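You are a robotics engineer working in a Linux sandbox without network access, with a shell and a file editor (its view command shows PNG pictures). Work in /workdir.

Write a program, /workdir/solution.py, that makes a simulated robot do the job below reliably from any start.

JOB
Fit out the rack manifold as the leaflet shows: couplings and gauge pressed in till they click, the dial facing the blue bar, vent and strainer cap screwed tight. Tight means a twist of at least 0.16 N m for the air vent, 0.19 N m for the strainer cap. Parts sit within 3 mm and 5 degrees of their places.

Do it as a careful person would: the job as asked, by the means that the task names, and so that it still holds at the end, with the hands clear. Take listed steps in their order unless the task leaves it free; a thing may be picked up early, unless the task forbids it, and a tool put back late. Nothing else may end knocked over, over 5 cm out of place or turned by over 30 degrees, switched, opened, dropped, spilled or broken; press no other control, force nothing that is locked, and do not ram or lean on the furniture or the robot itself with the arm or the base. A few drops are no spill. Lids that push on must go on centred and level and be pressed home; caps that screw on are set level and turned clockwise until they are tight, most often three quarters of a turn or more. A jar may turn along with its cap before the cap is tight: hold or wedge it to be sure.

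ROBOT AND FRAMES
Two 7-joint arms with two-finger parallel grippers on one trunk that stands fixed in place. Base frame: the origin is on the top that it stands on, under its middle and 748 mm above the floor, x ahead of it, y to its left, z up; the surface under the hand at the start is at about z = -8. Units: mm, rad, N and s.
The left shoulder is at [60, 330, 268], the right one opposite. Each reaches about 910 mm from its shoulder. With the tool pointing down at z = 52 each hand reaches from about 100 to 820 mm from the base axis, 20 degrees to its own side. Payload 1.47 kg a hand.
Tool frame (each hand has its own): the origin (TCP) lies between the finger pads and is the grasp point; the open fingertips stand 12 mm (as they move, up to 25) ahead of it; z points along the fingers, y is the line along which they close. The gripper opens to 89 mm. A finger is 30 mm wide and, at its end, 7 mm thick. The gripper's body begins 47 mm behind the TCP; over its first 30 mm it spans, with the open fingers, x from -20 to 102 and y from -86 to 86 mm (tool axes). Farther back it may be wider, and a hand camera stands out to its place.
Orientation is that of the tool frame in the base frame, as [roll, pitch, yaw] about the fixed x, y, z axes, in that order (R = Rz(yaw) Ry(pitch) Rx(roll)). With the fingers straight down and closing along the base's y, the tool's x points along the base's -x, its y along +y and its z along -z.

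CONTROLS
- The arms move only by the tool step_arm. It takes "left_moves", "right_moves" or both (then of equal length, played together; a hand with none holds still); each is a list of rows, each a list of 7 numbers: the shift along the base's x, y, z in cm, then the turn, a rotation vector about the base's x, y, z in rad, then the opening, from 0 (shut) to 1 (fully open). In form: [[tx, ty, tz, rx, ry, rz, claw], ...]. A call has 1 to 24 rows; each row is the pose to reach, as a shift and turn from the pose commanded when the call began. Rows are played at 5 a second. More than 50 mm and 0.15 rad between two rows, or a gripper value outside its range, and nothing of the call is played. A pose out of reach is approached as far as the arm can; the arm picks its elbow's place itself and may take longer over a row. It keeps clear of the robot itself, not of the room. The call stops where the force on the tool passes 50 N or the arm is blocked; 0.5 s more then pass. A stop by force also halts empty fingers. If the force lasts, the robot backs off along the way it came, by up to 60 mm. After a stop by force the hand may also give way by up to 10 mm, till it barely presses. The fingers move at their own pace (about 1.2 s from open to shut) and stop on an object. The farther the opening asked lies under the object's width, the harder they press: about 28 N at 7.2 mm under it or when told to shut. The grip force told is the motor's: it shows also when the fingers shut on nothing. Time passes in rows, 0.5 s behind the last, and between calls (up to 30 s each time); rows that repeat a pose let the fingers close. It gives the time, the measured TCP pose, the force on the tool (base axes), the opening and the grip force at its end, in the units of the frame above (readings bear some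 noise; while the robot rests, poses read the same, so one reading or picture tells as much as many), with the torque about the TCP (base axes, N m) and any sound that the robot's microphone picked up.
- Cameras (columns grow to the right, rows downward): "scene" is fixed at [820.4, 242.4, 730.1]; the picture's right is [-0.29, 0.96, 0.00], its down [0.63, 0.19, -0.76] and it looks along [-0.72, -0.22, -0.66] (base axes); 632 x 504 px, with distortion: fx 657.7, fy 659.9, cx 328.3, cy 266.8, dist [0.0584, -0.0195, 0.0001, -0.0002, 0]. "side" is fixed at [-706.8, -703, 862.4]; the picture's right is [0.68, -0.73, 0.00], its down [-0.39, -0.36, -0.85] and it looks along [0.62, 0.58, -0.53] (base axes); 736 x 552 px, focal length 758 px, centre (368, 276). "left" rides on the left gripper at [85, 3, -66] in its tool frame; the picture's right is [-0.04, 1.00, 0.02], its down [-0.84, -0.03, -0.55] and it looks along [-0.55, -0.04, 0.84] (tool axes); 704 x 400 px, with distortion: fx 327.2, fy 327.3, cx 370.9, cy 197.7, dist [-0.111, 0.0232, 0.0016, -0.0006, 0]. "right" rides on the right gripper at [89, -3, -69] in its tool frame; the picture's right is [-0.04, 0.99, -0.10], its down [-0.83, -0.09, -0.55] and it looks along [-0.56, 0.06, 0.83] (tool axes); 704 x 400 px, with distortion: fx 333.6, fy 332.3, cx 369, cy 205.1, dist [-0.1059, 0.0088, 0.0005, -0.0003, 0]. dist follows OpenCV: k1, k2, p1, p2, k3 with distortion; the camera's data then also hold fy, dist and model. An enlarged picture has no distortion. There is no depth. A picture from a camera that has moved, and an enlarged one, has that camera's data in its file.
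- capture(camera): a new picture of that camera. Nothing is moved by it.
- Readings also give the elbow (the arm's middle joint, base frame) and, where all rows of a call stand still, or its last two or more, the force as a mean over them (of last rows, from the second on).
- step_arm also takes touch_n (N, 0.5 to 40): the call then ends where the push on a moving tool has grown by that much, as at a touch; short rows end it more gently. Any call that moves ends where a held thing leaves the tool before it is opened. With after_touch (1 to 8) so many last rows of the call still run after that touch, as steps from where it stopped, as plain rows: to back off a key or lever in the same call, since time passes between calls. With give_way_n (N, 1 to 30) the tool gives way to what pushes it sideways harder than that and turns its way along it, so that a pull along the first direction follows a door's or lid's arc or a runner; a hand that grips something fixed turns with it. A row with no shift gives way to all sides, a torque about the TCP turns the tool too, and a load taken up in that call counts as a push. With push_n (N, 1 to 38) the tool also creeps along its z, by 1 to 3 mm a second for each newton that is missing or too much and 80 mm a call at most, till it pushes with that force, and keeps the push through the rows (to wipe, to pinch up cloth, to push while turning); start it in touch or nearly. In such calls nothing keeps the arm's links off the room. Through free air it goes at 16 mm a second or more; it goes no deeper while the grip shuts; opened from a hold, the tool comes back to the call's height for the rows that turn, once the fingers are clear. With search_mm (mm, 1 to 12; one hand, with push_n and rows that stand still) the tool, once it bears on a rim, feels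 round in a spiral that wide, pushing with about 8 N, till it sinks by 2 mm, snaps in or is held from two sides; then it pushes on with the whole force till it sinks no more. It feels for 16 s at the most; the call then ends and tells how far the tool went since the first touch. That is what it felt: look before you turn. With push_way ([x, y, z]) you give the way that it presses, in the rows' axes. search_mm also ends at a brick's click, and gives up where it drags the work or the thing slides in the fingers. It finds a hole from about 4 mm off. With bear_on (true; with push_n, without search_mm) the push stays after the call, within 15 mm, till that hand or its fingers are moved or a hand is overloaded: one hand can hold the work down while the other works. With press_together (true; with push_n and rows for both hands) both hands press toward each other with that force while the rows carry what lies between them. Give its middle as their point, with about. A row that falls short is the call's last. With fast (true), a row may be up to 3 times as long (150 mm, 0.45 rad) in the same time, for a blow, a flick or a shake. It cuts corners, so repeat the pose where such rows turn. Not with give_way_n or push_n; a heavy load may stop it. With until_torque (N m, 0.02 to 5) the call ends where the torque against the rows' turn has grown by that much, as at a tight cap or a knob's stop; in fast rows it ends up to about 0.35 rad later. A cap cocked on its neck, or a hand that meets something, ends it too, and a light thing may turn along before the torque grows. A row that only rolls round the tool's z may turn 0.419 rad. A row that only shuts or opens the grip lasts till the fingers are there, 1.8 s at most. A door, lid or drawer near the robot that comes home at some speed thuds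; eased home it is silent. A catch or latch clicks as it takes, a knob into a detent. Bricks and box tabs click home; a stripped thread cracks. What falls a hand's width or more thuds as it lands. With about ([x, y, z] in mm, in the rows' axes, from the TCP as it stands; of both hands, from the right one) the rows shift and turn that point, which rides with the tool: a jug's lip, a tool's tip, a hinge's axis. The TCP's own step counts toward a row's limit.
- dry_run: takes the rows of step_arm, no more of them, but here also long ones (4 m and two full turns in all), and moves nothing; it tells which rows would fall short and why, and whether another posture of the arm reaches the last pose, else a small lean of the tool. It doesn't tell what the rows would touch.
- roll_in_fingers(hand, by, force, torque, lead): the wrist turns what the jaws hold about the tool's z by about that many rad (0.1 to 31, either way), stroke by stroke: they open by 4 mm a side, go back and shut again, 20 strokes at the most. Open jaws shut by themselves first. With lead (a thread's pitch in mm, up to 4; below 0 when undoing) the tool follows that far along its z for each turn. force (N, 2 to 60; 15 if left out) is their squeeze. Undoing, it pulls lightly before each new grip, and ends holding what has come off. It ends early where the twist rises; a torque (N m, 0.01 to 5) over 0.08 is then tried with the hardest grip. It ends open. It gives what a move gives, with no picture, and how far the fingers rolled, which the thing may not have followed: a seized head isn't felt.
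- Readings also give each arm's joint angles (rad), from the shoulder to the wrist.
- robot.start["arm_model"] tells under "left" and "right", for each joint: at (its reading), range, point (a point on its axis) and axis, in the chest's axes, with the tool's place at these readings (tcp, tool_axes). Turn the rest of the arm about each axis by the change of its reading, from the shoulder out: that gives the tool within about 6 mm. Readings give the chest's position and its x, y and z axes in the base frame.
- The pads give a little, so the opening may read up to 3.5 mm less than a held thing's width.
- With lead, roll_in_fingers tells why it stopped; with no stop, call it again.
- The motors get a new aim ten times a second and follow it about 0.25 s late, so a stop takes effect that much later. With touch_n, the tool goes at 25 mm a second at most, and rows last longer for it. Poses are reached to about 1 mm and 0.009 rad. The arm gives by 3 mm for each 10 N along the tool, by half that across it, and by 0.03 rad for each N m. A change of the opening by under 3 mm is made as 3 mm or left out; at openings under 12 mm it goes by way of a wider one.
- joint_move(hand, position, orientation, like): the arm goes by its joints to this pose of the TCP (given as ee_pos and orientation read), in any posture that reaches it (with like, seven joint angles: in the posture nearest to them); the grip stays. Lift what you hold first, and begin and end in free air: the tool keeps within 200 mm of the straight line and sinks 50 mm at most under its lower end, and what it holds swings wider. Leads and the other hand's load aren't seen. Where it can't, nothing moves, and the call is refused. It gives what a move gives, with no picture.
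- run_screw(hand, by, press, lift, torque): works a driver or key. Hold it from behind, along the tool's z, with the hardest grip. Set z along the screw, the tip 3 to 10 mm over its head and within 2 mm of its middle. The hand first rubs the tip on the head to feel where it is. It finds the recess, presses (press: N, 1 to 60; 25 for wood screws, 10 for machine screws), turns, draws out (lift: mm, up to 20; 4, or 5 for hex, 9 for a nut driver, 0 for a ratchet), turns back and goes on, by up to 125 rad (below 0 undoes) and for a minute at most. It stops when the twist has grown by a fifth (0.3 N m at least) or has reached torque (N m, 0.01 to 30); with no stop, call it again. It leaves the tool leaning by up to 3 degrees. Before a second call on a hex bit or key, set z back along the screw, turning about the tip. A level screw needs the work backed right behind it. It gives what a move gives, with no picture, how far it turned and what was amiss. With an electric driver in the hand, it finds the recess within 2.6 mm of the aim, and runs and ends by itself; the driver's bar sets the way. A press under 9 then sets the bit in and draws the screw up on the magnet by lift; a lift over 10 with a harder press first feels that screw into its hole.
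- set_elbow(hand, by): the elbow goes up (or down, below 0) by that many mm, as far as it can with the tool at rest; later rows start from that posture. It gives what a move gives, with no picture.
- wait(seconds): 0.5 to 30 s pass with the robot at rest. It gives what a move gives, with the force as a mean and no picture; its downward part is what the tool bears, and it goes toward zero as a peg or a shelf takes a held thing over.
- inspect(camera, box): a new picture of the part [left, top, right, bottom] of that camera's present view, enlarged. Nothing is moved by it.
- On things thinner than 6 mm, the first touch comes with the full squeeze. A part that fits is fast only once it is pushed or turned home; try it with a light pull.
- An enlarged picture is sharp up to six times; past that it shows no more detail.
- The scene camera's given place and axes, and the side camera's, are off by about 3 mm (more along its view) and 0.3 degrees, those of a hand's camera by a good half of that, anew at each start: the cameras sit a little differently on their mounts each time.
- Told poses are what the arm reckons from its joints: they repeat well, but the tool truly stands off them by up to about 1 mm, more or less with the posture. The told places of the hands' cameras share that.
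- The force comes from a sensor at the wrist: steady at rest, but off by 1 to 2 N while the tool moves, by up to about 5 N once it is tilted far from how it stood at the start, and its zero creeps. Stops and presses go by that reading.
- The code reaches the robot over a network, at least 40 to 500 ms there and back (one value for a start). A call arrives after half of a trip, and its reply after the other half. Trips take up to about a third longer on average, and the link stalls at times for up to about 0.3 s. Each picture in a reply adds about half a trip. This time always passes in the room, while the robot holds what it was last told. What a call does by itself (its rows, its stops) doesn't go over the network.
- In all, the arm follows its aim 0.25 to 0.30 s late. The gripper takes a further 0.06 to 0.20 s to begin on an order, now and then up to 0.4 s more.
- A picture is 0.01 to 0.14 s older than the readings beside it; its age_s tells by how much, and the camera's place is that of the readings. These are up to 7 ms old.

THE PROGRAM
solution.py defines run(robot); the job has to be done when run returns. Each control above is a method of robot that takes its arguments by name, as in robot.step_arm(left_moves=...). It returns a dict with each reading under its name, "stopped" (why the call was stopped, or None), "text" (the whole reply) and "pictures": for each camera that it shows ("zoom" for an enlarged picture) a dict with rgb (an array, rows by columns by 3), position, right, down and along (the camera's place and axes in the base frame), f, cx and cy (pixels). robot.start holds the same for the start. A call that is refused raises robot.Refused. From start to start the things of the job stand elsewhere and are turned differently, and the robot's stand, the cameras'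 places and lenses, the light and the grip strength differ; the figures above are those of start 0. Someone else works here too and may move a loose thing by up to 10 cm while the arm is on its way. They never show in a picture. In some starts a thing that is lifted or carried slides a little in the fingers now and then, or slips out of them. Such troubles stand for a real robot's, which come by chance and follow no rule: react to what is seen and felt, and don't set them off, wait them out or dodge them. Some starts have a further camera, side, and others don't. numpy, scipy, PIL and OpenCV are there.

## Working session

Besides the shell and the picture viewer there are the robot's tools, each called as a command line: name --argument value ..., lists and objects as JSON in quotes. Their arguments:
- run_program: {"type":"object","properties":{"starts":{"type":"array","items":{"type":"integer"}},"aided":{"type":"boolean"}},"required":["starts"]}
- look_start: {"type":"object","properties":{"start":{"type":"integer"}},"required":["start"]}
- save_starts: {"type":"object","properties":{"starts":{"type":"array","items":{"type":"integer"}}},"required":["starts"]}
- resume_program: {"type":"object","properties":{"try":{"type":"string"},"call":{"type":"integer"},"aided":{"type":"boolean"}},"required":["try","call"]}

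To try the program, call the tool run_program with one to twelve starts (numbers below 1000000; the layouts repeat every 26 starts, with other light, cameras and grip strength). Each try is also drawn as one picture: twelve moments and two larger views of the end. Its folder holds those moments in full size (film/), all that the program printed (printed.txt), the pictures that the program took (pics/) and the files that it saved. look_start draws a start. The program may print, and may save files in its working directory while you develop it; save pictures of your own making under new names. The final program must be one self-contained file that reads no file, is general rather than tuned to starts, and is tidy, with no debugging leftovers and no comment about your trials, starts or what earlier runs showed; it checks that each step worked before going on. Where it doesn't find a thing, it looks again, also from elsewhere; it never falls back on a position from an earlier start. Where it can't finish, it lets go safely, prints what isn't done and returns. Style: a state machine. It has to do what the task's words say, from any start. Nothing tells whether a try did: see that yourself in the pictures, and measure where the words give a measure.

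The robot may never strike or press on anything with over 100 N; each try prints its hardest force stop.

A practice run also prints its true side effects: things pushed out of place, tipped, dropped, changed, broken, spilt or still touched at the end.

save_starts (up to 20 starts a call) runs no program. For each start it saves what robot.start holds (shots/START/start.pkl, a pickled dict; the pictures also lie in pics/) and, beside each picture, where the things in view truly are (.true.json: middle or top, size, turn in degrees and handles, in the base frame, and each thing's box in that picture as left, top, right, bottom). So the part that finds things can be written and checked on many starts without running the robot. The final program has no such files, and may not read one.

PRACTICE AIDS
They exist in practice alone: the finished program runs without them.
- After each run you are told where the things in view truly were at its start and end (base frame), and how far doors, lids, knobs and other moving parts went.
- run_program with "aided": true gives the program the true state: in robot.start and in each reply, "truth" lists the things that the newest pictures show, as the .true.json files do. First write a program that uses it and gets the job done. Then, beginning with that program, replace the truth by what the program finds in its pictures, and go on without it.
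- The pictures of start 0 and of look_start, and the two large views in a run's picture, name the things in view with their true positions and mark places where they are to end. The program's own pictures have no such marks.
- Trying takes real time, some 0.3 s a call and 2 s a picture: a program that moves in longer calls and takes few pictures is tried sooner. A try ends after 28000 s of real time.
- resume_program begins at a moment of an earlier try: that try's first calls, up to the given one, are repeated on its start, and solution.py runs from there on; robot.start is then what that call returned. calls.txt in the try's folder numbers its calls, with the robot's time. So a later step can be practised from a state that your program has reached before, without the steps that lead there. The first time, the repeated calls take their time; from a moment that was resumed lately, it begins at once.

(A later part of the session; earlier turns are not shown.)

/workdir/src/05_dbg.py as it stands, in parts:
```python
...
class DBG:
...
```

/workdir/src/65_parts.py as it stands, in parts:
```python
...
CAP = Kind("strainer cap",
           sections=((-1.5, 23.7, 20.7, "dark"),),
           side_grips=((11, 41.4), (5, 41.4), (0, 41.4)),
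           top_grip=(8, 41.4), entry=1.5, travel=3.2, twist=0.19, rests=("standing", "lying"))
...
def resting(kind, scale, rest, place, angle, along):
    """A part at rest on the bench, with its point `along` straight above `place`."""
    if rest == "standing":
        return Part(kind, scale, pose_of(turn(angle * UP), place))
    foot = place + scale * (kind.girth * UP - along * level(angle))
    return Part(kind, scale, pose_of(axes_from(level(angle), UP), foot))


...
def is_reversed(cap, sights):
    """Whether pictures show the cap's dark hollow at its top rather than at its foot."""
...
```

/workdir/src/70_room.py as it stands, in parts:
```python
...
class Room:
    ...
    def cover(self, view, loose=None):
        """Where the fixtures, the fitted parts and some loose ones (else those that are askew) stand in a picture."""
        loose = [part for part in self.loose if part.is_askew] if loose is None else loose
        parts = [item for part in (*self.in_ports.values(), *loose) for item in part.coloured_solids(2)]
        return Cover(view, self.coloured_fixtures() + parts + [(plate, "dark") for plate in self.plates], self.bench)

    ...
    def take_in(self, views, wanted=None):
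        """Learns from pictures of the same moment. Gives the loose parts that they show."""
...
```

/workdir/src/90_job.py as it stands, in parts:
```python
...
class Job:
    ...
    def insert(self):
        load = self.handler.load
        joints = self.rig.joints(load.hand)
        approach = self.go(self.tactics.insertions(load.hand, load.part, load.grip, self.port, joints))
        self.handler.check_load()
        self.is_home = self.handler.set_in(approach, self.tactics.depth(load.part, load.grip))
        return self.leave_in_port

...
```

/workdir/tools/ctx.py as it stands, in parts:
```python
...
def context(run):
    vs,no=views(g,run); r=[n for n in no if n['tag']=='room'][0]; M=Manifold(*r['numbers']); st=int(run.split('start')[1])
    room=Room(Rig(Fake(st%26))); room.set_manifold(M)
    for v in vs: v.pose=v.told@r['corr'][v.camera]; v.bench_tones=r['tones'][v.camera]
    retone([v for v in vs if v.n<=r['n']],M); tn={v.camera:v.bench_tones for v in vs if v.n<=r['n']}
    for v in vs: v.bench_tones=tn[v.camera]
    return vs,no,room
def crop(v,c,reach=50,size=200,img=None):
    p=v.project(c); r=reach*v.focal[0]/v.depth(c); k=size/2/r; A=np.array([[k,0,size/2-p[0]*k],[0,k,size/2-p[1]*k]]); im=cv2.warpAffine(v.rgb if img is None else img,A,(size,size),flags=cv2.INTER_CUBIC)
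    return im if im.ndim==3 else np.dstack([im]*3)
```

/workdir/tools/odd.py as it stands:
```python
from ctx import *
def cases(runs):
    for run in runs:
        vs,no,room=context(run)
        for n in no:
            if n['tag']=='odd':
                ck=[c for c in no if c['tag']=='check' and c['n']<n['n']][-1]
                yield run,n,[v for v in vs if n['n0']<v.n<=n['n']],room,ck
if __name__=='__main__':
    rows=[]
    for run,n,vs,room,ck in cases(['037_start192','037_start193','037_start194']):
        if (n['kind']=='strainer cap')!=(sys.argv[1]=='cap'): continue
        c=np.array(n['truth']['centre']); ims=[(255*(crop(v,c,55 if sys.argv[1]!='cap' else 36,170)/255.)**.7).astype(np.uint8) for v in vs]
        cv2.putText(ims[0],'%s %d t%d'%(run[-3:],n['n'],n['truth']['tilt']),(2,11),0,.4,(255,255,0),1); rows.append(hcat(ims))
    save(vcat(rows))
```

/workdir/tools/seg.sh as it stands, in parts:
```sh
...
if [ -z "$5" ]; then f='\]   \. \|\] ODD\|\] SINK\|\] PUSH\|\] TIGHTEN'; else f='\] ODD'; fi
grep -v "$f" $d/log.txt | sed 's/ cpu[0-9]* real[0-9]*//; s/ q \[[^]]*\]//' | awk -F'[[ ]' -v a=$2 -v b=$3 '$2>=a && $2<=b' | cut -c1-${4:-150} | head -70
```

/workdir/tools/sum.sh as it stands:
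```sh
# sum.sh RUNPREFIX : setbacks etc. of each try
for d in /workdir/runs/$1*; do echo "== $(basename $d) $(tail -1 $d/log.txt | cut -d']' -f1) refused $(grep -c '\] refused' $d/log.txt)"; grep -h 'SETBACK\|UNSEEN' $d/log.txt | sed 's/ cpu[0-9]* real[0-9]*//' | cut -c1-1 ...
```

View /workdir/runs/049_start279/film.png

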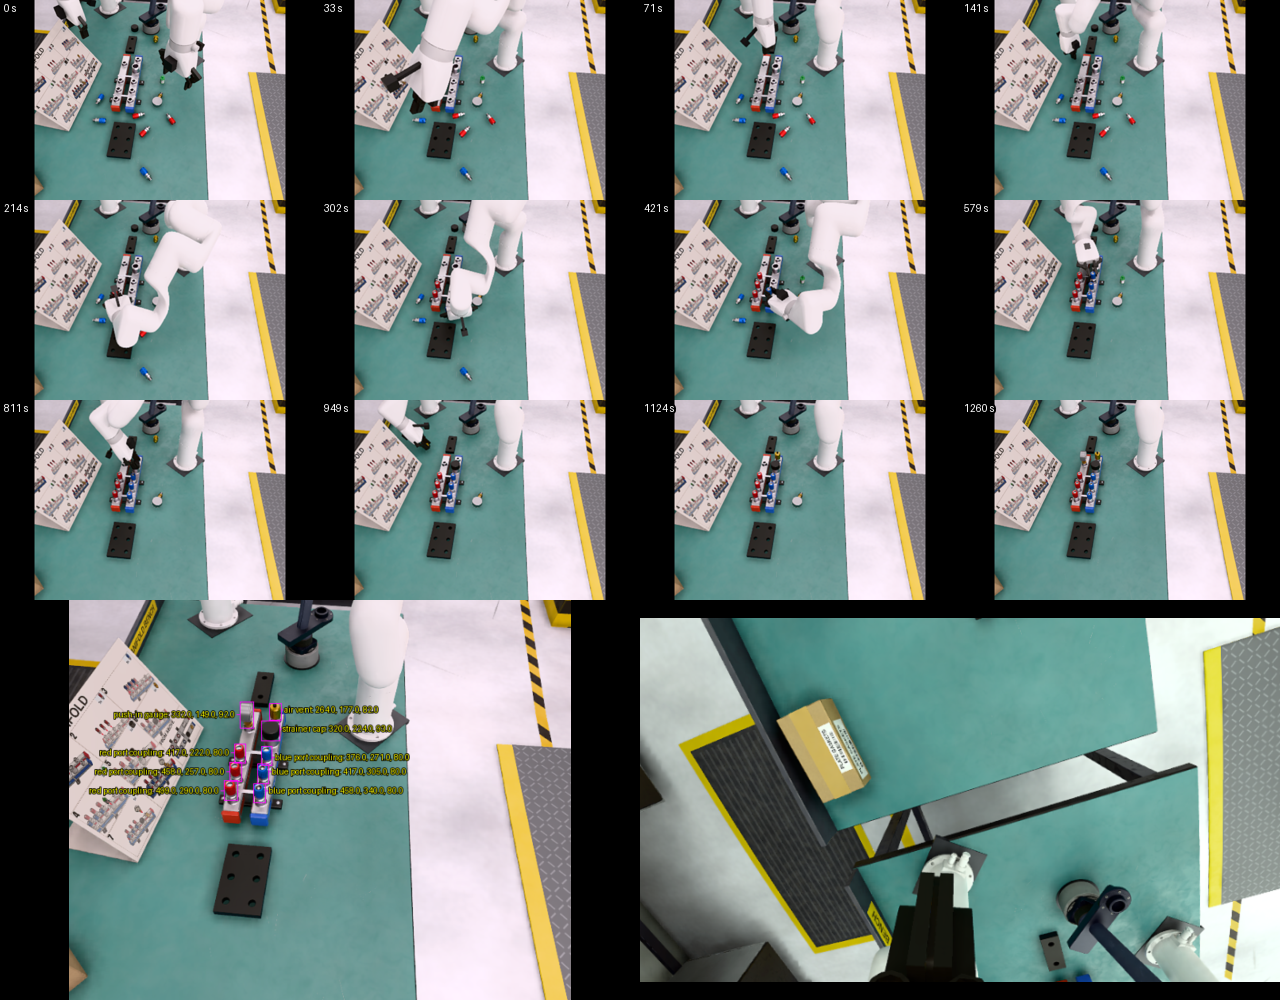

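run_program --starts '[1282,2283,3284,4285,5286,6287,7288,8289,9290,10291,11292,12293]'

```text
start 1282: the program ran to its end; ended at 1579 s after 660 calls; force stops 0; side effects: none; picture: runs/050_start1282/film.png
truly, at the start (base frame, mm): mesh strainer middle [393.0, -387.0, 17.0], turned 147.0 degrees; blue port coupling middle [228.0, -23.0, 3.0], turned -154.0 degrees; blue port coupling middle [186.0, 119.0, 3.0], turned -138.0 degrees; blue port coupling middle [128.0, -240.0, 3.0], turned -104.0 degrees; red port coupling middle [306.0, -24.0, 3.0], turned 91.0 degrees; red port coupling middle [463.0, 3.0, 3.0], turned 161.0 degrees; red port coupling middle [371.0, -33.0, 3.0], turned 57.0 degrees; strainer cap middle [389.0, -309.0, 4.0], turned 50.0 degrees; air vent middle [274.0, -602.0, 5.0], turned 129.0 degrees; push-in gauge middle [419.0, -550.0, 3.0], turned -89.0 degrees; manifold leaflet middle [557.0, -286.0, 120.0], turned -97.0 degrees; thread tape roll middle [616.0, 171.0, -1.0], turned -148.0 degrees
truly, at the end (base frame, mm): mesh strainer middle [265.0, -260.0, 68.0], turned 85.0 degrees; blue port coupling middle [264.0, -187.0, 74.0], turned 168.0 degrees; blue port coupling middle [263.0, -132.0, 74.0], turned -176.0 degrees; blue port coupling middle [262.0, -78.0, 74.0], turned -158.0 degrees; red port coupling middle [329.0, -185.0, 74.0], turned -45.0 degrees; red port coupling middle [326.0, -77.0, 74.0], turned 24.0 degrees; red port coupling middle [327.0, -131.0, 74.0], turned 14.0 degrees; strainer cap middle [266.0, -260.0, 87.0], turned -143.0 degrees; air vent middle [267.0, -334.0, 76.0], turned 58.0 degrees; push-in gauge middle [332.0, -298.0, 86.0], turned -89.0 degrees

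start 2283: the program ran to its end; ended at 1905 s after 839 calls; force stops 0; side effects: none; picture: runs/050_start2283/film.png
truly, at the start (base frame, mm): mesh strainer middle [501.0, -308.0, 19.0], turned 79.0 degrees; blue port coupling middle [350.0, 71.0, 5.0], turned -133.0 degrees; blue port coupling middle [85.0, 139.0, 5.0], turned -82.0 degrees; blue port coupling middle [158.0, -236.0, 5.0], turned 45.0 degrees; red port coupling middle [428.0, -355.0, 5.0], turned -141.0 degrees; red port coupling middle [250.0, 145.0, 5.0], turned -102.0 degrees; red port coupling middle [364.0, 1.0, 5.0], turned -160.0 degrees; strainer cap middle [258.0, -190.0, 6.0], turned -121.0 degrees; air vent middle [463.0, -178.0, 7.0], turned 175.0 degrees; push-in gauge middle [412.0, -105.0, 5.0], turned -114.0 degrees; manifold leaflet middle [640.0, -60.0, 122.0], turned -53.0 degrees; thread tape roll middle [443.0, 287.0, 1.0], turned -88.0 degrees
truly, at the end (base frame, mm): mesh strainer middle [365.0, -235.0, 69.0], turned 73.0 degrees; blue port coupling middle [251.0, -97.0, 75.0], turned 80.0 degrees; blue port coupling middle [319.0, -179.0, 75.0], turned -65.0 degrees; blue port coupling middle [285.0, -138.0, 75.0], turned 144.0 degrees; red port coupling middle [368.0, -138.0, 76.0], turned 103.0 degrees; red port coupling middle [300.0, -56.0, 75.0], turned 85.0 degrees; red port coupling middle [334.0, -97.0, 75.0], turned -85.0 degrees; strainer cap middle [365.0, -236.0, 88.0], turned 30.0 degrees; air vent middle [412.0, -292.0, 77.0], turned 124.0 degrees; push-in gauge middle [440.0, -225.0, 87.0], turned -50.0 degrees

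start 3284: the program ran to its end; ended at 1383 s after 660 calls; force stops 1, the hardest at 50 N; side effects: none; picture: runs/050_start3284/film.png
truly, at the start (base frame, mm): mesh strainer middle [393.0, -387.0, 17.0], turned 147.0 degrees; blue port coupling middle [228.0, -23.0, 3.0], turned -154.0 degrees; blue port coupling middle [186.0, 119.0, 3.0], turned -138.0 degrees; blue port coupling middle [128.0, -240.0, 3.0], turned -104.0 degrees; red port coupling middle [306.0, -24.0, 3.0], turned 91.0 degrees; red port coupling middle [463.0, 3.0, 3.0], turned 161.0 degrees; red port coupling middle [371.0, -33.0, 3.0], turned 57.0 degrees; strainer cap middle [389.0, -309.0, 4.0], turned 50.0 degrees; air vent middle [274.0, -602.0, 5.0], turned 129.0 degrees; push-in gauge middle [419.0, -550.0, 3.0], turned -89.0 degrees; manifold leaflet middle [557.0, -286.0, 120.0], turned -97.0 degrees
truly, at the end (base frame, mm): mesh strainer middle [266.0, -261.0, 68.0], turned 81.0 degrees; blue port coupling middle [264.0, -187.0, 74.0], turned 166.0 degrees; blue port coupling middle [263.0, -132.0, 74.0], turned -175.0 degrees; blue port coupling middle [262.0, -78.0, 74.0], turned -162.0 degrees; red port coupling middle [329.0, -185.0, 74.0], turned -44.0 degrees; red port coupling middle [326.0, -77.0, 74.0], turned 26.0 degrees; red port coupling middle [328.0, -131.0, 74.0], turned -164.0 degrees; strainer cap middle [266.0, -260.0, 87.0], turned -144.0 degrees; air vent middle [267.0, -334.0, 76.0], turned 59.0 degrees; push-in gauge middle [332.0, -298.0, 86.0], turned -89.0 degrees

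start 4285: the program ran to its end; ended at 1422 s after 633 calls; force stops 0; side effects: none; picture: runs/050_start4285/film.png
truly, at the start (base frame, mm): mesh strainer middle [501.0, -308.0, 19.0], turned 79.0 degrees; blue port coupling middle [350.0, 71.0, 5.0], turned -133.0 degrees; blue port coupling middle [85.0, 139.0, 5.0], turned -82.0 degrees; blue port coupling middle [158.0, -236.0, 5.0], turned 45.0 degrees; red port coupling middle [428.0, -355.0, 5.0], turned -141.0 degrees; red port coupling middle [250.0, 145.0, 5.0], turned -102.0 degrees; red port coupling middle [364.0, 1.0, 5.0], turned -160.0 degrees; strainer cap middle [258.0, -190.0, 6.0], turned -121.0 degrees; air vent middle [463.0, -178.0, 7.0], turned 175.0 degrees; push-in gauge middle [412.0, -105.0, 5.0], turned -114.0 degrees; manifold leaflet middle [640.0, -60.0, 122.0], turned -53.0 degrees
truly, at the end (base frame, mm): blue port coupling middle [251.0, -97.0, 75.0], turned 174.0 degrees; blue port coupling middle [319.0, -180.0, 75.0], turned 54.0 degrees; blue port coupling middle [285.0, -138.0, 75.0], turned 118.0 degrees; red port coupling middle [368.0, -139.0, 75.0], turned 55.0 degrees; red port coupling middle [334.0, -97.0, 75.0], turned -10.0 degrees; red port coupling middle [301.0, -56.0, 75.0], turned -158.0 degrees; strainer cap middle [365.0, -236.0, 88.0], turned 30.0 degrees; air vent middle [412.0, -292.0, 77.0], turned 127.0 degrees; push-in gauge middle [440.0, -225.0, 87.0], turned -51.0 degrees

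start 5286: the program ran to its end; ended at 1379 s after 628 calls; force stops 1, the hardest at 50 N; side effects: none; picture: runs/050_start5286/film.png
truly, at the start (base frame, mm): mesh strainer middle [393.0, -387.0, 17.0], turned 147.0 degrees; blue port coupling middle [228.0, -23.0, 3.0], turned -154.0 degrees; blue port coupling middle [186.0, 119.0, 3.0], turned -138.0 degrees; blue port coupling middle [128.0, -240.0, 3.0], turned -104.0 degrees; red port coupling middle [306.0, -24.0, 3.0], turned 91.0 degrees; red port coupling middle [463.0, 3.0, 3.0], turned 161.0 degrees; red port coupling middle [371.0, -33.0, 3.0], turned 57.0 degrees; strainer cap middle [389.0, -309.0, 4.0], turned 50.0 degrees; air vent middle [274.0, -602.0, 5.0], turned 129.0 degrees; push-in gauge middle [419.0, -550.0, 3.0], turned -89.0 degrees; manifold leaflet middle [557.0, -286.0, 120.0], turned -97.0 degrees
truly, at the end (base frame, mm): mesh strainer middle [265.0, -261.0, 68.0], turned 80.0 degrees; blue port coupling middle [264.0, -186.0, 74.0], turned -165.0 degrees; blue port coupling middle [263.0, -132.0, 74.0], turned -157.0 degrees; blue port coupling middle [261.0, -78.0, 74.0], turned -159.0 degrees; red port coupling middle [329.0, -185.0, 74.0], turned -44.0 degrees; red port coupling middle [326.0, -77.0, 74.0], turned 151.0 degrees; red port coupling middle [328.0, -131.0, 74.0], turned -165.0 degrees; strainer cap middle [266.0, -260.0, 87.0], turned -145.0 degrees; air vent middle [267.0, -334.0, 76.0], turned 45.0 degrees; push-in gauge middle [332.0, -298.0, 86.0], turned -88.0 degrees

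start 6287: the program ran to its end; ended at 1600 s after 677 calls; force stops 0; side effects: none; picture: runs/050_start6287/film.png
truly, at the start (base frame, mm): mesh strainer middle [501.0, -308.0, 19.0], turned 79.0 degrees; blue port coupling middle [350.0, 71.0, 5.0], turned -133.0 degrees; blue port coupling middle [85.0, 139.0, 5.0], turned -82.0 degrees; blue port coupling middle [158.0, -236.0, 5.0], turned 45.0 degrees; red port coupling middle [428.0, -355.0, 5.0], turned -141.0 degrees; red port coupling middle [250.0, 145.0, 5.0], turned -102.0 degrees; red port coupling middle [364.0, 1.0, 5.0], turned -160.0 degrees; strainer cap middle [258.0, -190.0, 6.0], turned -121.0 degrees; air vent middle [463.0, -178.0, 7.0], turned 175.0 degrees; push-in gauge middle [412.0, -105.0, 5.0], turned -114.0 degrees; manifold leaflet middle [640.0, -60.0, 122.0], turned -53.0 degrees; thread tape roll middle [443.0, 287.0, 1.0], turned -88.0 degrees
truly, at the end (base frame, mm): mesh strainer middle [365.0, -236.0, 69.0], turned 74.0 degrees; blue port coupling middle [251.0, -97.0, 75.0], turned 174.0 degrees; blue port coupling middle [285.0, -138.0, 75.0], turned 23.0 degrees; blue port coupling middle [319.0, -179.0, 75.0], turned 25.0 degrees; red port coupling middle [368.0, -138.0, 75.0], turned 28.0 degrees; red port coupling middle [301.0, -56.0, 75.0], turned 61.0 degrees; red port coupling middle [335.0, -97.0, 75.0], turned 61.0 degrees; strainer cap middle [365.0, -236.0, 88.0], turned 31.0 degrees; air vent middle [412.0, -292.0, 77.0], turned -32.0 degrees; push-in gauge middle [440.0, -225.0, 87.0], turned -50.0 degrees

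start 7288: the program ran to its end; ended at 1282 s after 639 calls; force stops 1, the hardest at 50 N; side effects: none; picture: runs/050_start7288/film.png
truly, at the start (base frame, mm): mesh strainer middle [393.0, -387.0, 17.0], turned 147.0 degrees; blue port coupling middle [228.0, -23.0, 3.0], turned -154.0 degrees; blue port coupling middle [186.0, 119.0, 3.0], turned -138.0 degrees; blue port coupling middle [128.0, -240.0, 3.0], turned -104.0 degrees; red port coupling middle [306.0, -24.0, 3.0], turned 91.0 degrees; red port coupling middle [463.0, 3.0, 3.0], turned 161.0 degrees; red port coupling middle [371.0, -33.0, 3.0], turned 57.0 degrees; strainer cap middle [389.0, -309.0, 4.0], turned 50.0 degrees; air vent middle [274.0, -602.0, 5.0], turned 129.0 degrees; push-in gauge middle [419.0, -550.0, 3.0], turned -89.0 degrees; manifold leaflet middle [557.0, -286.0, 120.0], turned -97.0 degrees
truly, at the end (base frame, mm): mesh strainer middle [265.0, -260.0, 68.0], turned 170.0 degrees; blue port coupling middle [264.0, -186.0, 74.0], turned -164.0 degrees; blue port coupling middle [263.0, -132.0, 74.0], turned -177.0 degrees; blue port coupling middle [262.0, -78.0, 74.0], turned -161.0 degrees; red port coupling middle [329.0, -185.0, 74.0], turned -45.0 degrees; red port coupling middle [326.0, -77.0, 74.0], turned 23.0 degrees; red port coupling middle [328.0, -131.0, 74.0], turned -164.0 degrees; strainer cap middle [266.0, -260.0, 87.0], turned -147.0 degrees; air vent middle [267.0, -334.0, 76.0], turned 61.0 degrees; push-in gauge middle [332.0, -298.0, 86.0], turned -89.0 degrees

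start 8289: the program ran to its end; ended at 1449 s after 626 calls; force stops 0; side effects: none; picture: runs/050_start8289/film.png
truly, at the start (base frame, mm): mesh strainer middle [501.0, -308.0, 19.0], turned 79.0 degrees; blue port coupling middle [350.0, 71.0, 5.0], turned -133.0 degrees; blue port coupling middle [85.0, 139.0, 5.0], turned -82.0 degrees; blue port coupling middle [158.0, -236.0, 5.0], turned 45.0 degrees; red port coupling middle [428.0, -355.0, 5.0], turned -141.0 degrees; red port coupling middle [250.0, 145.0, 5.0], turned -102.0 degrees; red port coupling middle [364.0, 1.0, 5.0], turned -160.0 degrees; strainer cap middle [258.0, -190.0, 6.0], turned -121.0 degrees; air vent middle [463.0, -178.0, 7.0], turned 175.0 degrees; push-in gauge middle [412.0, -105.0, 5.0], turned -114.0 degrees; manifold leaflet middle [640.0, -60.0, 122.0], turned -53.0 degrees; thread tape roll middle [443.0, 287.0, 1.0], turned -88.0 degrees
truly, at the end (base frame, mm): mesh strainer middle [365.0, -235.0, 69.0], turned 73.0 degrees; blue port coupling middle [251.0, -97.0, 75.0], turned 177.0 degrees; blue port coupling middle [319.0, -179.0, 75.0], turned 25.0 degrees; blue port coupling middle [285.0, -138.0, 75.0], turned 117.0 degrees; red port coupling middle [368.0, -139.0, 75.0], turned 53.0 degrees; red port coupling middle [334.0, -97.0, 75.0], turned -7.0 degrees; red port coupling middle [301.0, -56.0, 75.0], turned -164.0 degrees; strainer cap middle [365.0, -236.0, 88.0], turned 27.0 degrees; air vent middle [412.0, -292.0, 77.0], turned 128.0 degrees; push-in gauge middle [440.0, -225.0, 87.0], turned -51.0 degrees

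start 9290: the program ran to its end; ended at 1445 s after 633 calls; force stops 1, the hardest at 50 N; side effects: none; picture: runs/050_start9290/film.png
truly, at the start (base frame, mm): mesh strainer middle [393.0, -387.0, 17.0], turned 147.0 degrees; blue port coupling middle [228.0, -23.0, 3.0], turned -154.0 degrees; blue port coupling middle [186.0, 119.0, 3.0], turned -138.0 degrees; blue port coupling middle [128.0, -240.0, 3.0], turned -104.0 degrees; red port coupling middle [306.0, -24.0, 3.0], turned 91.0 degrees; red port coupling middle [463.0, 3.0, 3.0], turned 161.0 degrees; red port coupling middle [371.0, -33.0, 3.0], turned 57.0 degrees; strainer cap middle [389.0, -309.0, 4.0], turned 50.0 degrees; air vent middle [274.0, -602.0, 5.0], turned 129.0 degrees; push-in gauge middle [419.0, -550.0, 3.0], turned -89.0 degrees; manifold leaflet middle [557.0, -286.0, 120.0], turned -97.0 degrees; thread tape roll middle [616.0, 171.0, -1.0], turned -148.0 degrees
truly, at the end (base frame, mm): mesh strainer middle [265.0, -260.0, 68.0], turned 81.0 degrees; blue port coupling middle [264.0, -187.0, 74.0], turned -164.0 degrees; blue port coupling middle [263.0, -132.0, 74.0], turned -175.0 degrees; blue port coupling middle [262.0, -78.0, 74.0], turned -153.0 degrees; red port coupling middle [329.0, -185.0, 74.0], turned -42.0 degrees; red port coupling middle [327.0, -77.0, 74.0], turned 28.0 degrees; red port coupling middle [328.0, -131.0, 74.0], turned -163.0 degrees; strainer cap middle [266.0, -260.0, 87.0], turned -143.0 degrees; air vent middle [267.0, -334.0, 76.0], turned 58.0 degrees; push-in gauge middle [332.0, -298.0, 86.0], turned -89.0 degrees

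start 10291: the program ran to its end; ended at 1392 s after 635 calls; force stops 0; side effects: none; picture: runs/050_start10291/film.png
truly, at the start (base frame, mm): mesh strainer middle [501.0, -308.0, 19.0], turned 79.0 degrees; blue port coupling middle [350.0, 71.0, 5.0], turned -133.0 degrees; blue port coupling middle [85.0, 139.0, 5.0], turned -82.0 degrees; blue port coupling middle [158.0, -236.0, 5.0], turned 45.0 degrees; red port coupling middle [428.0, -355.0, 5.0], turned -141.0 degrees; red port coupling middle [250.0, 145.0, 5.0], turned -102.0 degrees; red port coupling middle [364.0, 1.0, 5.0], turned -160.0 degrees; strainer cap middle [258.0, -190.0, 6.0], turned -121.0 degrees; air vent middle [463.0, -178.0, 7.0], turned 175.0 degrees; push-in gauge middle [412.0, -105.0, 5.0], turned -114.0 degrees; manifold leaflet middle [640.0, -60.0, 122.0], turned -53.0 degrees; thread tape roll middle [443.0, 287.0, 1.0], turned -88.0 degrees
truly, at the end (base frame, mm): mesh strainer middle [364.0, -236.0, 69.0], turned 73.0 degrees; blue port coupling middle [251.0, -97.0, 75.0], turned 174.0 degrees; blue port coupling middle [319.0, -179.0, 75.0], turned 20.0 degrees; blue port coupling middle [285.0, -138.0, 75.0], turned 144.0 degrees; red port coupling middle [368.0, -139.0, 75.0], turned 53.0 degrees; red port coupling middle [334.0, -98.0, 75.0], turned -28.0 degrees; red port coupling middle [301.0, -56.0, 75.0], turned -164.0 degrees; strainer cap middle [365.0, -236.0, 88.0], turned 27.0 degrees; air vent middle [412.0, -292.0, 77.0], turned 121.0 degrees; push-in gauge middle [440.0, -225.0, 87.0], turned -50.0 degrees

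start 11292: the program ran to its end; ended at 1305 s after 630 calls; force stops 0; side effects: none; picture: runs/050_start11292/film.png
truly, at the start (base frame, mm): mesh strainer middle [393.0, -387.0, 17.0], turned 147.0 degrees; blue port coupling middle [228.0, -23.0, 3.0], turned -154.0 degrees; blue port coupling middle [186.0, 119.0, 3.0], turned -138.0 degrees; blue port coupling middle [128.0, -240.0, 3.0], turned -104.0 degrees; red port coupling middle [306.0, -24.0, 3.0], turned 91.0 degrees; red port coupling middle [463.0, 3.0, 3.0], turned 161.0 degrees; red port coupling middle [371.0, -33.0, 3.0], turned 57.0 degrees; strainer cap middle [389.0, -309.0, 4.0], turned 50.0 degrees; air vent middle [274.0, -602.0, 5.0], turned 129.0 degrees; push-in gauge middle [419.0, -550.0, 3.0], turned -89.0 degrees; manifold leaflet middle [557.0, -286.0, 120.0], turned -97.0 degrees; thread tape roll middle [616.0, 171.0, -1.0], turned -148.0 degrees
truly, at the end (base frame, mm): mesh strainer middle [265.0, -260.0, 68.0], turned 170.0 degrees; blue port coupling middle [264.0, -187.0, 74.0], turned 169.0 degrees; blue port coupling middle [263.0, -132.0, 74.0], turned -177.0 degrees; blue port coupling middle [262.0, -78.0, 74.0], turned -159.0 degrees; red port coupling middle [329.0, -185.0, 74.0], turned -44.0 degrees; red port coupling middle [327.0, -77.0, 74.0], turned 21.0 degrees; red port coupling middle [328.0, -131.0, 74.0], turned -163.0 degrees; strainer cap middle [266.0, -260.0, 87.0], turned -146.0 degrees; air vent middle [267.0, -334.0, 76.0], turned 62.0 degrees; push-in gauge middle [332.0, -298.0, 86.0], turned -88.0 degrees

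start 12293: the program ran to its end; ended at 1317 s after 598 calls; force stops 0; side effects: none; picture: runs/050_start12293/film.png
truly, at the start (base frame, mm): mesh strainer middle [501.0, -308.0, 19.0], turned 79.0 degrees; blue port coupling middle [350.0, 71.0, 5.0], turned -133.0 degrees; blue port coupling middle [85.0, 139.0, 5.0], turned -82.0 degrees; blue port coupling middle [158.0, -236.0, 5.0], turned 45.0 degrees; red port coupling middle [428.0, -355.0, 5.0], turned -141.0 degrees; red port coupling middle [250.0, 145.0, 5.0], turned -102.0 degrees; red port coupling middle [364.0, 1.0, 5.0], turned -160.0 degrees; strainer cap middle [258.0, -190.0, 6.0], turned -121.0 degrees; air vent middle [463.0, -178.0, 7.0], turned 175.0 degrees; push-in gauge middle [412.0, -105.0, 5.0], turned -114.0 degrees; manifold leaflet middle [640.0, -60.0, 122.0], turned -53.0 degrees; thread tape roll middle [443.0, 287.0, 1.0], turned -88.0 degrees
truly, at the end (base frame, mm): mesh strainer middle [365.0, -236.0, 69.0], turned 28.0 degrees; blue port coupling middle [251.0, -97.0, 75.0], turned -162.0 degrees; blue port coupling middle [319.0, -179.0, 75.0], turned 26.0 degrees; blue port coupling middle [285.0, -138.0, 75.0], turned 51.0 degrees; red port coupling middle [369.0, -139.0, 75.0], turned -154.0 degrees; red port coupling middle [334.0, -98.0, 75.0], turned -28.0 degrees; red port coupling middle [301.0, -56.0, 75.0], turned -163.0 degrees; strainer cap middle [365.0, -236.0, 88.0], turned 30.0 degrees; air vent middle [412.0, -292.0, 77.0], turned 128.0 degrees; push-in gauge middle [440.0, -225.0, 87.0], turned -51.0 degrees
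```

```bash
cd /workdir && sh tools/sum.sh 050 | cut -c1-110; df -h /workdir | tail -1; du -sh runs
```

```text
== 050_start10291 [635 1392s cpu206 real1705 refused 0
[67 180s] SETBACK Misplaced the strainer cap does not stand on its rim
[140 346s] SETBACK Misplaced the right jaws read 11 mm instead of 23 mm
== 050_start11292 [630 1305s cpu138 real1483 refused 0
== 050_start12293 [598 1317s cpu164 real1536 refused 0
[107 257s] SETBACK Misplaced the right jaws read 11 mm instead of 23 mm
== 050_start1282 [660 1579s cpu191 real1666 refused 0
[554 1304s] SETBACK Setback the right arm was stopped: stopped (right hand): the held thing left the tool; the
== 050_start2283 [839 1904s cpu298 real2050 refused 0
[61 168s] SETBACK Misplaced the strainer cap does not stand on its rim
[96 265s] SETBACK Misplaced the left jaws read 11 mm instead of 23 mm
[270 628s] SETBACK Setback the left arm was stopped on its way
[342 775s] SETBACK Setback the left arm was stopped on its way
[507 1116s] SETBACK Setback the left arm was stopped: stopped (left hand): the held thing left the tool; the c
[764 1728s] SETBACK Setback the right arm was stopped on its way
== 050_start3284 [660 1383s cpu184 real1603 refused 0
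[572 1203s] SETBACK Setback the right arm was stopped on its way
== 050_start4285 [633 1422s cpu174 real1651 refused 0
[67 181s] SETBACK Misplaced the strainer cap does not stand on its rim
[432 936s] SETBACK Setback the strainer cap has moved
== 050_start5286 [628 1379s cpu181 real1662 refused 0
[72 192s] SETBACK Misplaced the left jaws read 12 mm instead of 24 mm
== 050_start6287 [677 1599s cpu227 real1787 refused 0
[80 221s] SETBACK Setback the right arm was stopped: stopped (right hand): the held thing left the tool; the c
[285 661s] SETBACK Setback the left arm was stopped on its way
[520 1213s] SETBACK Setback the right arm was stopped on its way
== 050_start7288 [639 1282s cpu141 real1454 refused 0
[204 430s] UNSEEN
== 050_start8289 [625 1449s cpu176 real1675 refused 1
[61 180s] SETBACK Misplaced the strainer cap does not stand on its rim
[544 1274s] UNSEEN
== 050_start9290 [633 1445s cpu139 real1545 refused 0
/dev/vda        252G  9.5G   72G  12% /
7.2G	runs
```

```bash
cd /workdir && for n in 10291 2283 4285 8289; do echo == $n; grep -h 'SETBACK.*cap\|PLAN strainer cap\|STRAY strainer cap\|TRUE strainer cap\|HEMMED' runs/050_start$n/log.txt | sed 's/ cpu[0-9]* real[0-9]*//' | cut -c1-150; done; cat tools/ctx.py | head -40
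```

```text
== 10291
[64 157s] HEMMED gauge [ 410.58 -105.08    4.4 ] [5.67 5.67]
[64 157s] HEMMED strainer cap [ 258.3  -189.31    5.9 ] [4.78 0.97]
[64 157s] PLAN strainer cap [ 258.3  -189.31    5.9 ] standing left None cost 3.07 z [-0.14 -0.14 -0.98] x [-0.69 -0.69  0.2 ] open 61.33
[67 180s] SETBACK Misplaced the strainer cap does not stand on its rim
[92 226s] STRAY strainer cap [ 258.79 -190.28    1.88] [-0.16 -0.01  0.99] True [0.77] 4.16
[427 905s] PLAN strainer cap [ 257.39 -186.75    5.9 ] standing left cap cost 2.55 z [ 0.2   0.   -0.98] x [0.98 0.   0.2 ] open 61.33
[436 926s] TRUE strainer cap [ 260.08 -188.13    5.9 ]
== 2283
[58 145s] HEMMED gauge [ 412.64 -104.91    5.03] [4.96 4.96]
[58 145s] HEMMED strainer cap [ 259.11 -189.29    6.53] [4.01 1.06]
[58 145s] PLAN strainer cap [ 259.11 -189.29    6.53] standing left None cost 2.61 z [-0.14 -0.14 -0.98] x [-0.69 -0.69  0.2 ] open 61.34
[61 168s] SETBACK Misplaced the strainer cap does not stand on its rim
[87 221s] STRAY strainer cap [ 259.36 -189.19    1.93] [ 0.08  0.08 -0.99] True [0.74] 4.61
[629 1373s] PLAN strainer cap [ 261.77 -188.6     6.53] standing left cap cost 3.79 z [ 0.14  0.14 -0.98] x [-0.69 -0.69 -0.2 ] open 61.35
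[638 1392s] TRUE strainer cap [ 259.85 -189.06    6.53]
== 4285
[64 158s] HEMMED gauge [ 411.49 -105.02    4.62] [5.17 5.17]
[64 158s] HEMMED strainer cap [ 258.44 -189.32    6.12] [4.73 0.96]
[64 158s] PLAN strainer cap [ 258.44 -189.32    6.12] standing left None cost 3.06 z [-0.14 -0.14 -0.98] x [-0.69 -0.69  0.2 ] open 61.31
[67 181s] SETBACK Misplaced the strainer cap does not stand on its rim
[93 235s] STRAY strainer cap [ 259.25 -189.96    3.31] [-0.11 -0.02  0.99] True [0.8] 2.83
[429 930s] PLAN strainer cap [ 259.44 -189.94    6.12] standing left cap cost 3.21 z [-0.2   0.   -0.98] x [ 0.98  0.   -0.2 ] open 61.3
[432 936s] TRUE strainer cap [ 259.83 -189.12    6.12]
[432 936s] SETBACK Setback the strainer cap has moved
[433 938s] PLAN strainer cap [ 259.83 -189.12    6.12] standing left cap cost 2.85 z [ 0.14  0.14 -0.98] x [0.69 0.69 0.2 ] open 61.3
[438 947s] TRUE strainer cap [ 259.78 -187.62    6.12]
== 8289
[58 156s] HEMMED gauge [ 412.52 -104.86    5.08] [5.15 5.15]
[58 156s] HEMMED strainer cap [ 261.74 -188.5     6.59] [4.68 1.16]
[58 156s] PLAN strainer cap [ 261.74 -188.5     6.59] standing left None cost 2.71 z [-0.14 -0.14 -0.98] x [-0.69 -0.69  0.2 ] open 61.4
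[61 180s] SETBACK Misplaced the strainer cap does not stand on its rim
[75 206s] STRAY strainer cap [ 259.54 -188.53    1.86] [ 0.07  0.12 -0.99] True [0.75] 4.77
[415 931s] PLAN strainer cap [ 260.43 -190.23    6.58] standing left cap cost 2.51 z [ 0.14  0.14 -0.98] x [-0.69 -0.69 -0.2 ] open 61.39
[424 954s] TRUE strainer cap [ 259.97 -188.36    6.58]
from acc import *
def context(run):
    vs,no=views(g,run); r=[n for n in no if n['tag']=='room'][0]; M=Manifold(*r['numbers']); st=int(run.split('start')[1])
    room=Room(Rig(Fake(st%26))); room.set_manifold(M)
    for v in vs: v.pose=v.told@r['corr'][v.camera]; v.bench_tones=r['tones'][v.camera]
    retone([v for v in vs if v.n<=r['n']],M); tn={v.camera:v.bench_tones for v in vs if v.n<=r['n']}
    for v in vs: v.bench_tones=tn[v.camera]
    return vs,no,room
def crop(v,c,reach=50,size=200,img=None):
    p=v.project(c); r=reach*v.focal[0]/v.depth(c); k=size/2/r; A=np.array([[k,0,size/2-p[0]*k],[0,k,size/2-p[1]*k]]); im=cv2.warpAffine(v.rgb if img is None else img,A,(size,size),flags=cv2.INTER_CUBIC)
    return im if im.ndim==3 else np.dstack([im]*3)
```

```bash
cd /workdir && cat tools/acc.py | head -20; cat > /tmp/c1.py <<'E'
import sys; sys.path.insert(0,'/workdir/tools')
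from ctx import *
ims=[]; DBG.off='all'
for run,n in (('050_start10291',67),('050_start2283',61),('050_start4285',67),('050_start8289',61)):
    vs,no,room=context(run); v=[v for v in vs if v.n==n][0]
    p=resting(CAP,room.manifold.scale,'standing',np.array([258,-190,room.bench]),0,0); c=room.cover(v,[])
    print(run,is_reversed(p,[(v,c)])); room.loose=[p]; room.take_in([v],CAP); print(p.rest,p.centre,is_reversed(p,[(v,c)]))
    ims.append(np.vstack([crop(v,p.centre,70,300),crop(v,p.centre,70,300,np.uint8(255*(v.rgb/255.)**0.45))]))
cv2.imwrite('/workdir/view/a.png',np.hstack(ims)[...,::-1])
E
rm -f view/*; python3 /tmp/c1.py | grep -v coupling
```

```text
"""fit accuracy from true poses in all views"""
import sys; sys.path.insert(0,'/workdir/tools')
from rooms import *
KN={v:[k for k in KINDS if k.name==n][0] for n,v in NAME.items()}
def true_parts(t,scale,bench):
    K=KN[t['name']]; c=np.array([*t['centre'][:2],bench]); y=np.radians(t['yaw'])
    if t['tilt']<45: return resting(K,scale,'standing',c,y-np.pi/2,0)
    return resting(K,scale,'lying',c,y+np.pi+(np.pi/2 if K.head else 0),K.length/2)
def overlay(v,cov,p,txt=''):
    P=Patch(v,cov,p.centre,52,.6); im=cv2.remap(v.rgb,P.pixels.astype(np.float32),None,1); im=(255*(im/255.)**.7).astype(np.uint8); d,dr=P.draw(p)
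    im[(P.cover<np.minimum(d,1e5))&(np.indices(d.shape).sum(0)%6==0)]=(255,0,255)
    for m in dr.values(): im[m^ndimage.binary_erosion(m)]=(255,255,0)
    cv2.putText(im,txt,(2,11),0,.38,(255,255,255),1); return im
if __name__=='__main__':
    E={}; bad=[]
    for st in range(130,145):
        vs,no=views(g,'0*_start%d'%st); r=[n for n in no if n['tag']=='room'][0]; M=Manifold(*r['numbers']); T=truths(vs)
        for v in vs: v.pose=v.told@r['corr'][v.camera]; v.bench_tones=r['tones'][v.camera]
        M,corr=adjust(M,vs,{}); room=Room(Rig(Fake(st%26))); room.set_manifold(M); retone(vs,M)
        for v in vs:
     [0.92 0.48]050_start10291 True
       67 strainer cap standing [ 259.5 -188.3    5.9] [   1.      0.85    0.01 1289.62   -9.4 ]
       67 strainer standing [ 499.17 -306.45   18.49] [  0.42   0.98   0.   391.31 -13.22]
       67 strainer lying [ 561.1  -330.85    5.53] [  0.27   0.91   0.   219.6    7.85]
       67 strainer cap standing [ 259.25 -188.59    5.9 ] [   1.      0.85    0.01 1281.71   -9.78]
       67 strainer cap lying [ 256.44 -191.26   15.38] [   1.      0.85    0.02 1118.76  -18.75]
       67 gauge standing [ 244.77 -205.77   34.17] [  1.     1.04   0.06 776.79 -32.02]
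     [0.92 0.49]standing [ 259.5 -188.3    5.9] True
     [0.92 0.41]050_start2283 True
       61 strainer cap standing [ 259.07 -189.74    6.53] [   1.      0.91    0.01 1548.39  -11.63]
       61 strainer lying [ 478.06 -316.64    6.15] [  0.08   0.01   0.   -78.05  -1.23]
       61 strainer standing [ 499.46 -307.7    19.12] [  0.43   1.     0.   505.73 -13.61]
       61 strainer lying [ 545.32 -318.42    6.15] [  0.33   0.91   0.03 274.22  13.25]
       61 strainer lying [ 521.44 -284.22    6.15] [  0.08   0.02   0.11 -72.67   1.1 ]
       61 strainer cap standing [ 259.06 -189.76    6.53] [   1.      0.91    0.01 1548.24  -11.65]
       61 strainer cap lying [ 257.1  -193.59   16.01] [   1.      0.88    0.03 1289.76  -20.85]
       61 gauge standing [ 244.45 -207.74   34.81] [  1.     1.12   0.12 906.04 -34.37]
     [0.92 0.44]standing [ 259.06 -189.76    6.53] True
     [0.91 0.43]050_start4285 True
       67 strainer cap standing [ 258.81 -189.64    6.12] [   1.      0.88    0.   1443.44  -11.22]
       67 strainer cap standing [ 258.65 -189.8     6.12] [   1.      0.88    0.   1435.08  -11.45]
       67 strainer cap lying [ 256.57 -193.36   15.59] [   1.      0.87    0.02 1212.15  -18.43]
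       67 gauge standing [ 242.17 -207.81   34.37] [  1.     1.08   0.09 853.01 -36.07]
     [0.9  0.42]standing [ 258.81 -189.64    6.12] True
     [0.91 0.41]050_start8289 True
       61 strainer cap standing [ 259.8  -189.21    6.58] [   1.      0.92    0.03 1559.18  -10.59]
       61 strainer standing [ 498.72 -307.19   19.18] [  0.37   0.97   0.   467.39 -12.49]
       61 strainer lying [ 551.76 -314.8     6.21] [  0.4    0.86   0.   290.38  13.54]
       61 strainer cap standing [ 259.79 -189.23    6.58] [   1.      0.92    0.03 1558.38  -10.62]
       61 strainer cap lying [ 256.88 -192.86   16.07] [   1.      0.9     0.04 1309.22  -20.01]
       61 gauge standing [ 243.19 -206.13   34.89] [  1.     1.12   0.12 927.75 -34.12]
     [0.91 0.41]standing [ 259.8  -189.21    6.58] True
```

View /workdir/view/a.png

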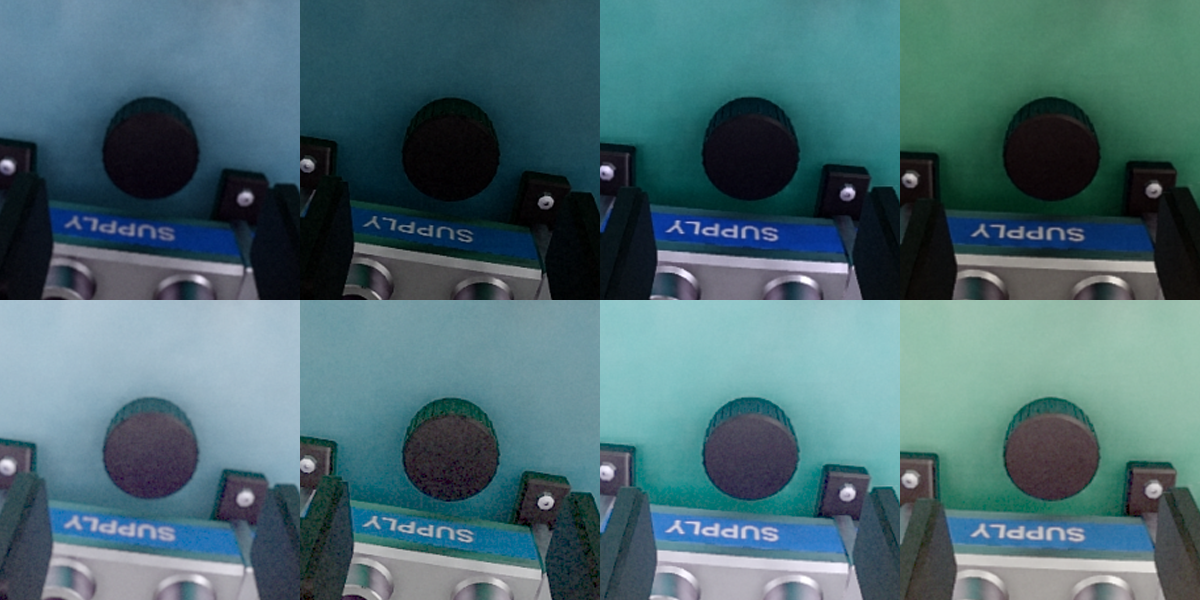

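```bash
cd /workdir && grep -l "is_reversed" tools/*.py /tmp/*.py; grep -H "PLAN strainer cap.*askew" runs/*/log.txt | sed 's/ cpu[0-9]* real[0-9]*//' | cut -c1-140; grep -H "does not stand on its rim" runs/*/log.txt | cut -c1-60
```

```text
tools/loc.py
/tmp/c1.py
/tmp/final.py
/tmp/lib_10787.py
/tmp/lib_10849.py
/tmp/lib_10879.py
/tmp/lib_10882.py
/tmp/lib_10902.py
/tmp/lib_10905.py
/tmp/lib_12338.py
/tmp/lib_12357.py
/tmp/lib_12576.py
/tmp/lib_13173.py
/tmp/lib_14398.py
/tmp/lib_14421.py
/tmp/lib_14441.py
/tmp/lib_14465.py
/tmp/lib_14607.py
/tmp/lib_14626.py
/tmp/lib_14632.py
/tmp/lib_14637.py
/tmp/lib_14659.py
/tmp/lib_14688.py
/tmp/lib_14689.py
/tmp/lib_14721.py
/tmp/lib_14745.py
/tmp/lib_14769.py
/tmp/lib_16763.py
/tmp/lib_8999.py
/tmp/lib_9125.py
/tmp/lib_9147.py
/tmp/lib_9171.py
/tmp/lib_9193.py
/tmp/lib_9215.py
/tmp/lib_9463.py
/tmp/lib_9491.py
/tmp/lib_9604.py
/tmp/lib_9606.py
/tmp/lib_9628.py
/tmp/lib_9630.py
/tmp/lib_9631.py
runs/045_start255/log.txt:[66 173s cpu80 real484] SETBACK Mi
runs/045_start255/log.txt:[508 1038s cpu191 real1242] SETBAC
runs/050_start10291/log.txt:[67 180s cpu84 real601] SETBACK 
runs/050_start2283/log.txt:[61 168s cpu76 real559] SETBACK M
runs/050_start4285/log.txt:[67 181s cpu79 real572] SETBACK M
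runs/050_start8289/log.txt:[61 180s cpu80 real583] SETBACK M
```

```bash
cd /workdir && rm -f /tmp/lib_*.py; cat tools/loc.py; grep -H "STRAY strainer cap" runs/*/log.txt | sed 's/ cpu[0-9]* real[0-9]*//' | cut -c1-140; ls runs | sed 's/_.*//' | uniq -c | tr '\n' ' '
```

```text
from odd import *
def restore(room,ck):
    K=KINDS; room.leaflet=[]
    for b in ck['leaflet']: B=Box.__new__(Box); B.__dict__.update(b); room.leaflet.append(B)
    room.bare=np.unpackbits(ck['bare'])[:room.bare.size].reshape(room.bare.shape)>0
    room.loose=[Part(K[k],room.manifold.scale,p) for k,p in ck['loose']]; room.in_ports={k:Part(STEPS[k],room.manifold.scale,p) for k,p in ck['ports'].items()}
if __name__=='__main__':
  rows=[]; out=[]
  for run,n,vs,room,ck in cases(['037_start192','037_start193','037_start194']):
    restore(room,ck); t=n['truth']; K=KN[t['name']]; c=np.array(t['centre']); T=[x for v in vs for x in v.truth]
    room.loose=[p for p in room.loose if any(norm(p.centre-x['centre'])<8 for x in T) and norm(p.centre-c)>15]
    if sys.argv[1:] and sys.argv[1] not in K.name: continue
    DBG.off='all'
    sights=[(v,room.cover(v,room.loose)) for v in vs]; t0=time.time()
    p=locate_part(K,room.manifold.scale,sights,np.r_[c[:2]+[20,-15],room.bench]); dt=time.time()-t0; b=p.balls()
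    J=np.array([patch_for(v,cov,p,1.2).judge(p) for v,cov in sights]); G,m=support(p,sights)
    print(run[-3:],n['n'],K.name[:12],'err',(p.centre-c).round(1),'tilt %.0f/%d'%(np.degrees(np.arccos(p.pose[2,2])),t['tilt']),'gain %.0f match %.2f clutter %.2f overlap %.1f  %.1fs'%(G/len(vs),m,J[:,2].mean(),-clearance(room.fixtures(),b[:,:3],b[:,3]),dt),
      is_reversed(p,vs) if K is CAP else '')
    out.append((run,n['n'],p.pose))
    if K is not CAP or t['tilt']>170: rows.append(hcat([overlay(v,cov,p)[20:-20,20:-20] for v,cov in sights]))
  save(vcat(rows)); pickle.dump(out,open('/tmp/odd_poses.pkl','wb'))
runs/038_start195/log.txt:[153 358s] STRAY strainer cap [363.72 -15.61  17.01] [ 0.44 -0.65 -0.62] 0.35 0.98 7.1 None None
runs/045_start255/log.txt:[93 226s] STRAY strainer cap [ 259.15 -189.51    1.14] [ 0.17  0.05 -0.98] True [0.77] 4.39
runs/045_start255/log.txt:[536 1088s] STRAY strainer cap [ 258.95 -189.36    1.46] [ 0.18  0.09 -0.98] True [0.79] 4.07
runs/049_start279/log.txt:[379 747s] STRAY strainer cap [ 77.21 -62.12   7.44] [-0.  -0.1  1. ] True [0.72] 3.63
runs/050_start10291/log.txt:[92 226s] STRAY strainer cap [ 258.79 -190.28    1.88] [-0.16 -0.01  0.99] True [0.77] 4.16
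runs/050_start2283/log.txt:[87 221s] STRAY strainer cap [ 259.36 -189.19    1.93] [ 0.08  0.08 -0.99] True [0.74] 4.61
runs/050_start4285/log.txt:[93 235s] STRAY strainer cap [ 259.25 -189.96    3.31] [-0.11 -0.02  0.99] True [0.8] 2.83
runs/050_start8289/log.txt:[75 206s] STRAY strainer cap [ 259.54 -188.53    1.86] [ 0.07  0.12 -0.99] True [0.75] 4.77
      1 003       1 005       1 006       1 007       1 008       1 009       1 010       1 011       1 012       1 013       1 014       1 015       1 016       1 017       1 018       1 019       1 020       1 021       1 022       1 023       1 024      12 025       3 026      12 027      11 028       1 029       2 030       1 031       1 032       3 033       2 034       4 035       6 036       3 037       3 038       2 039       3 040       2 041       4 042       9 043      12 044      12 045      12 048      12 049      12 050 
```

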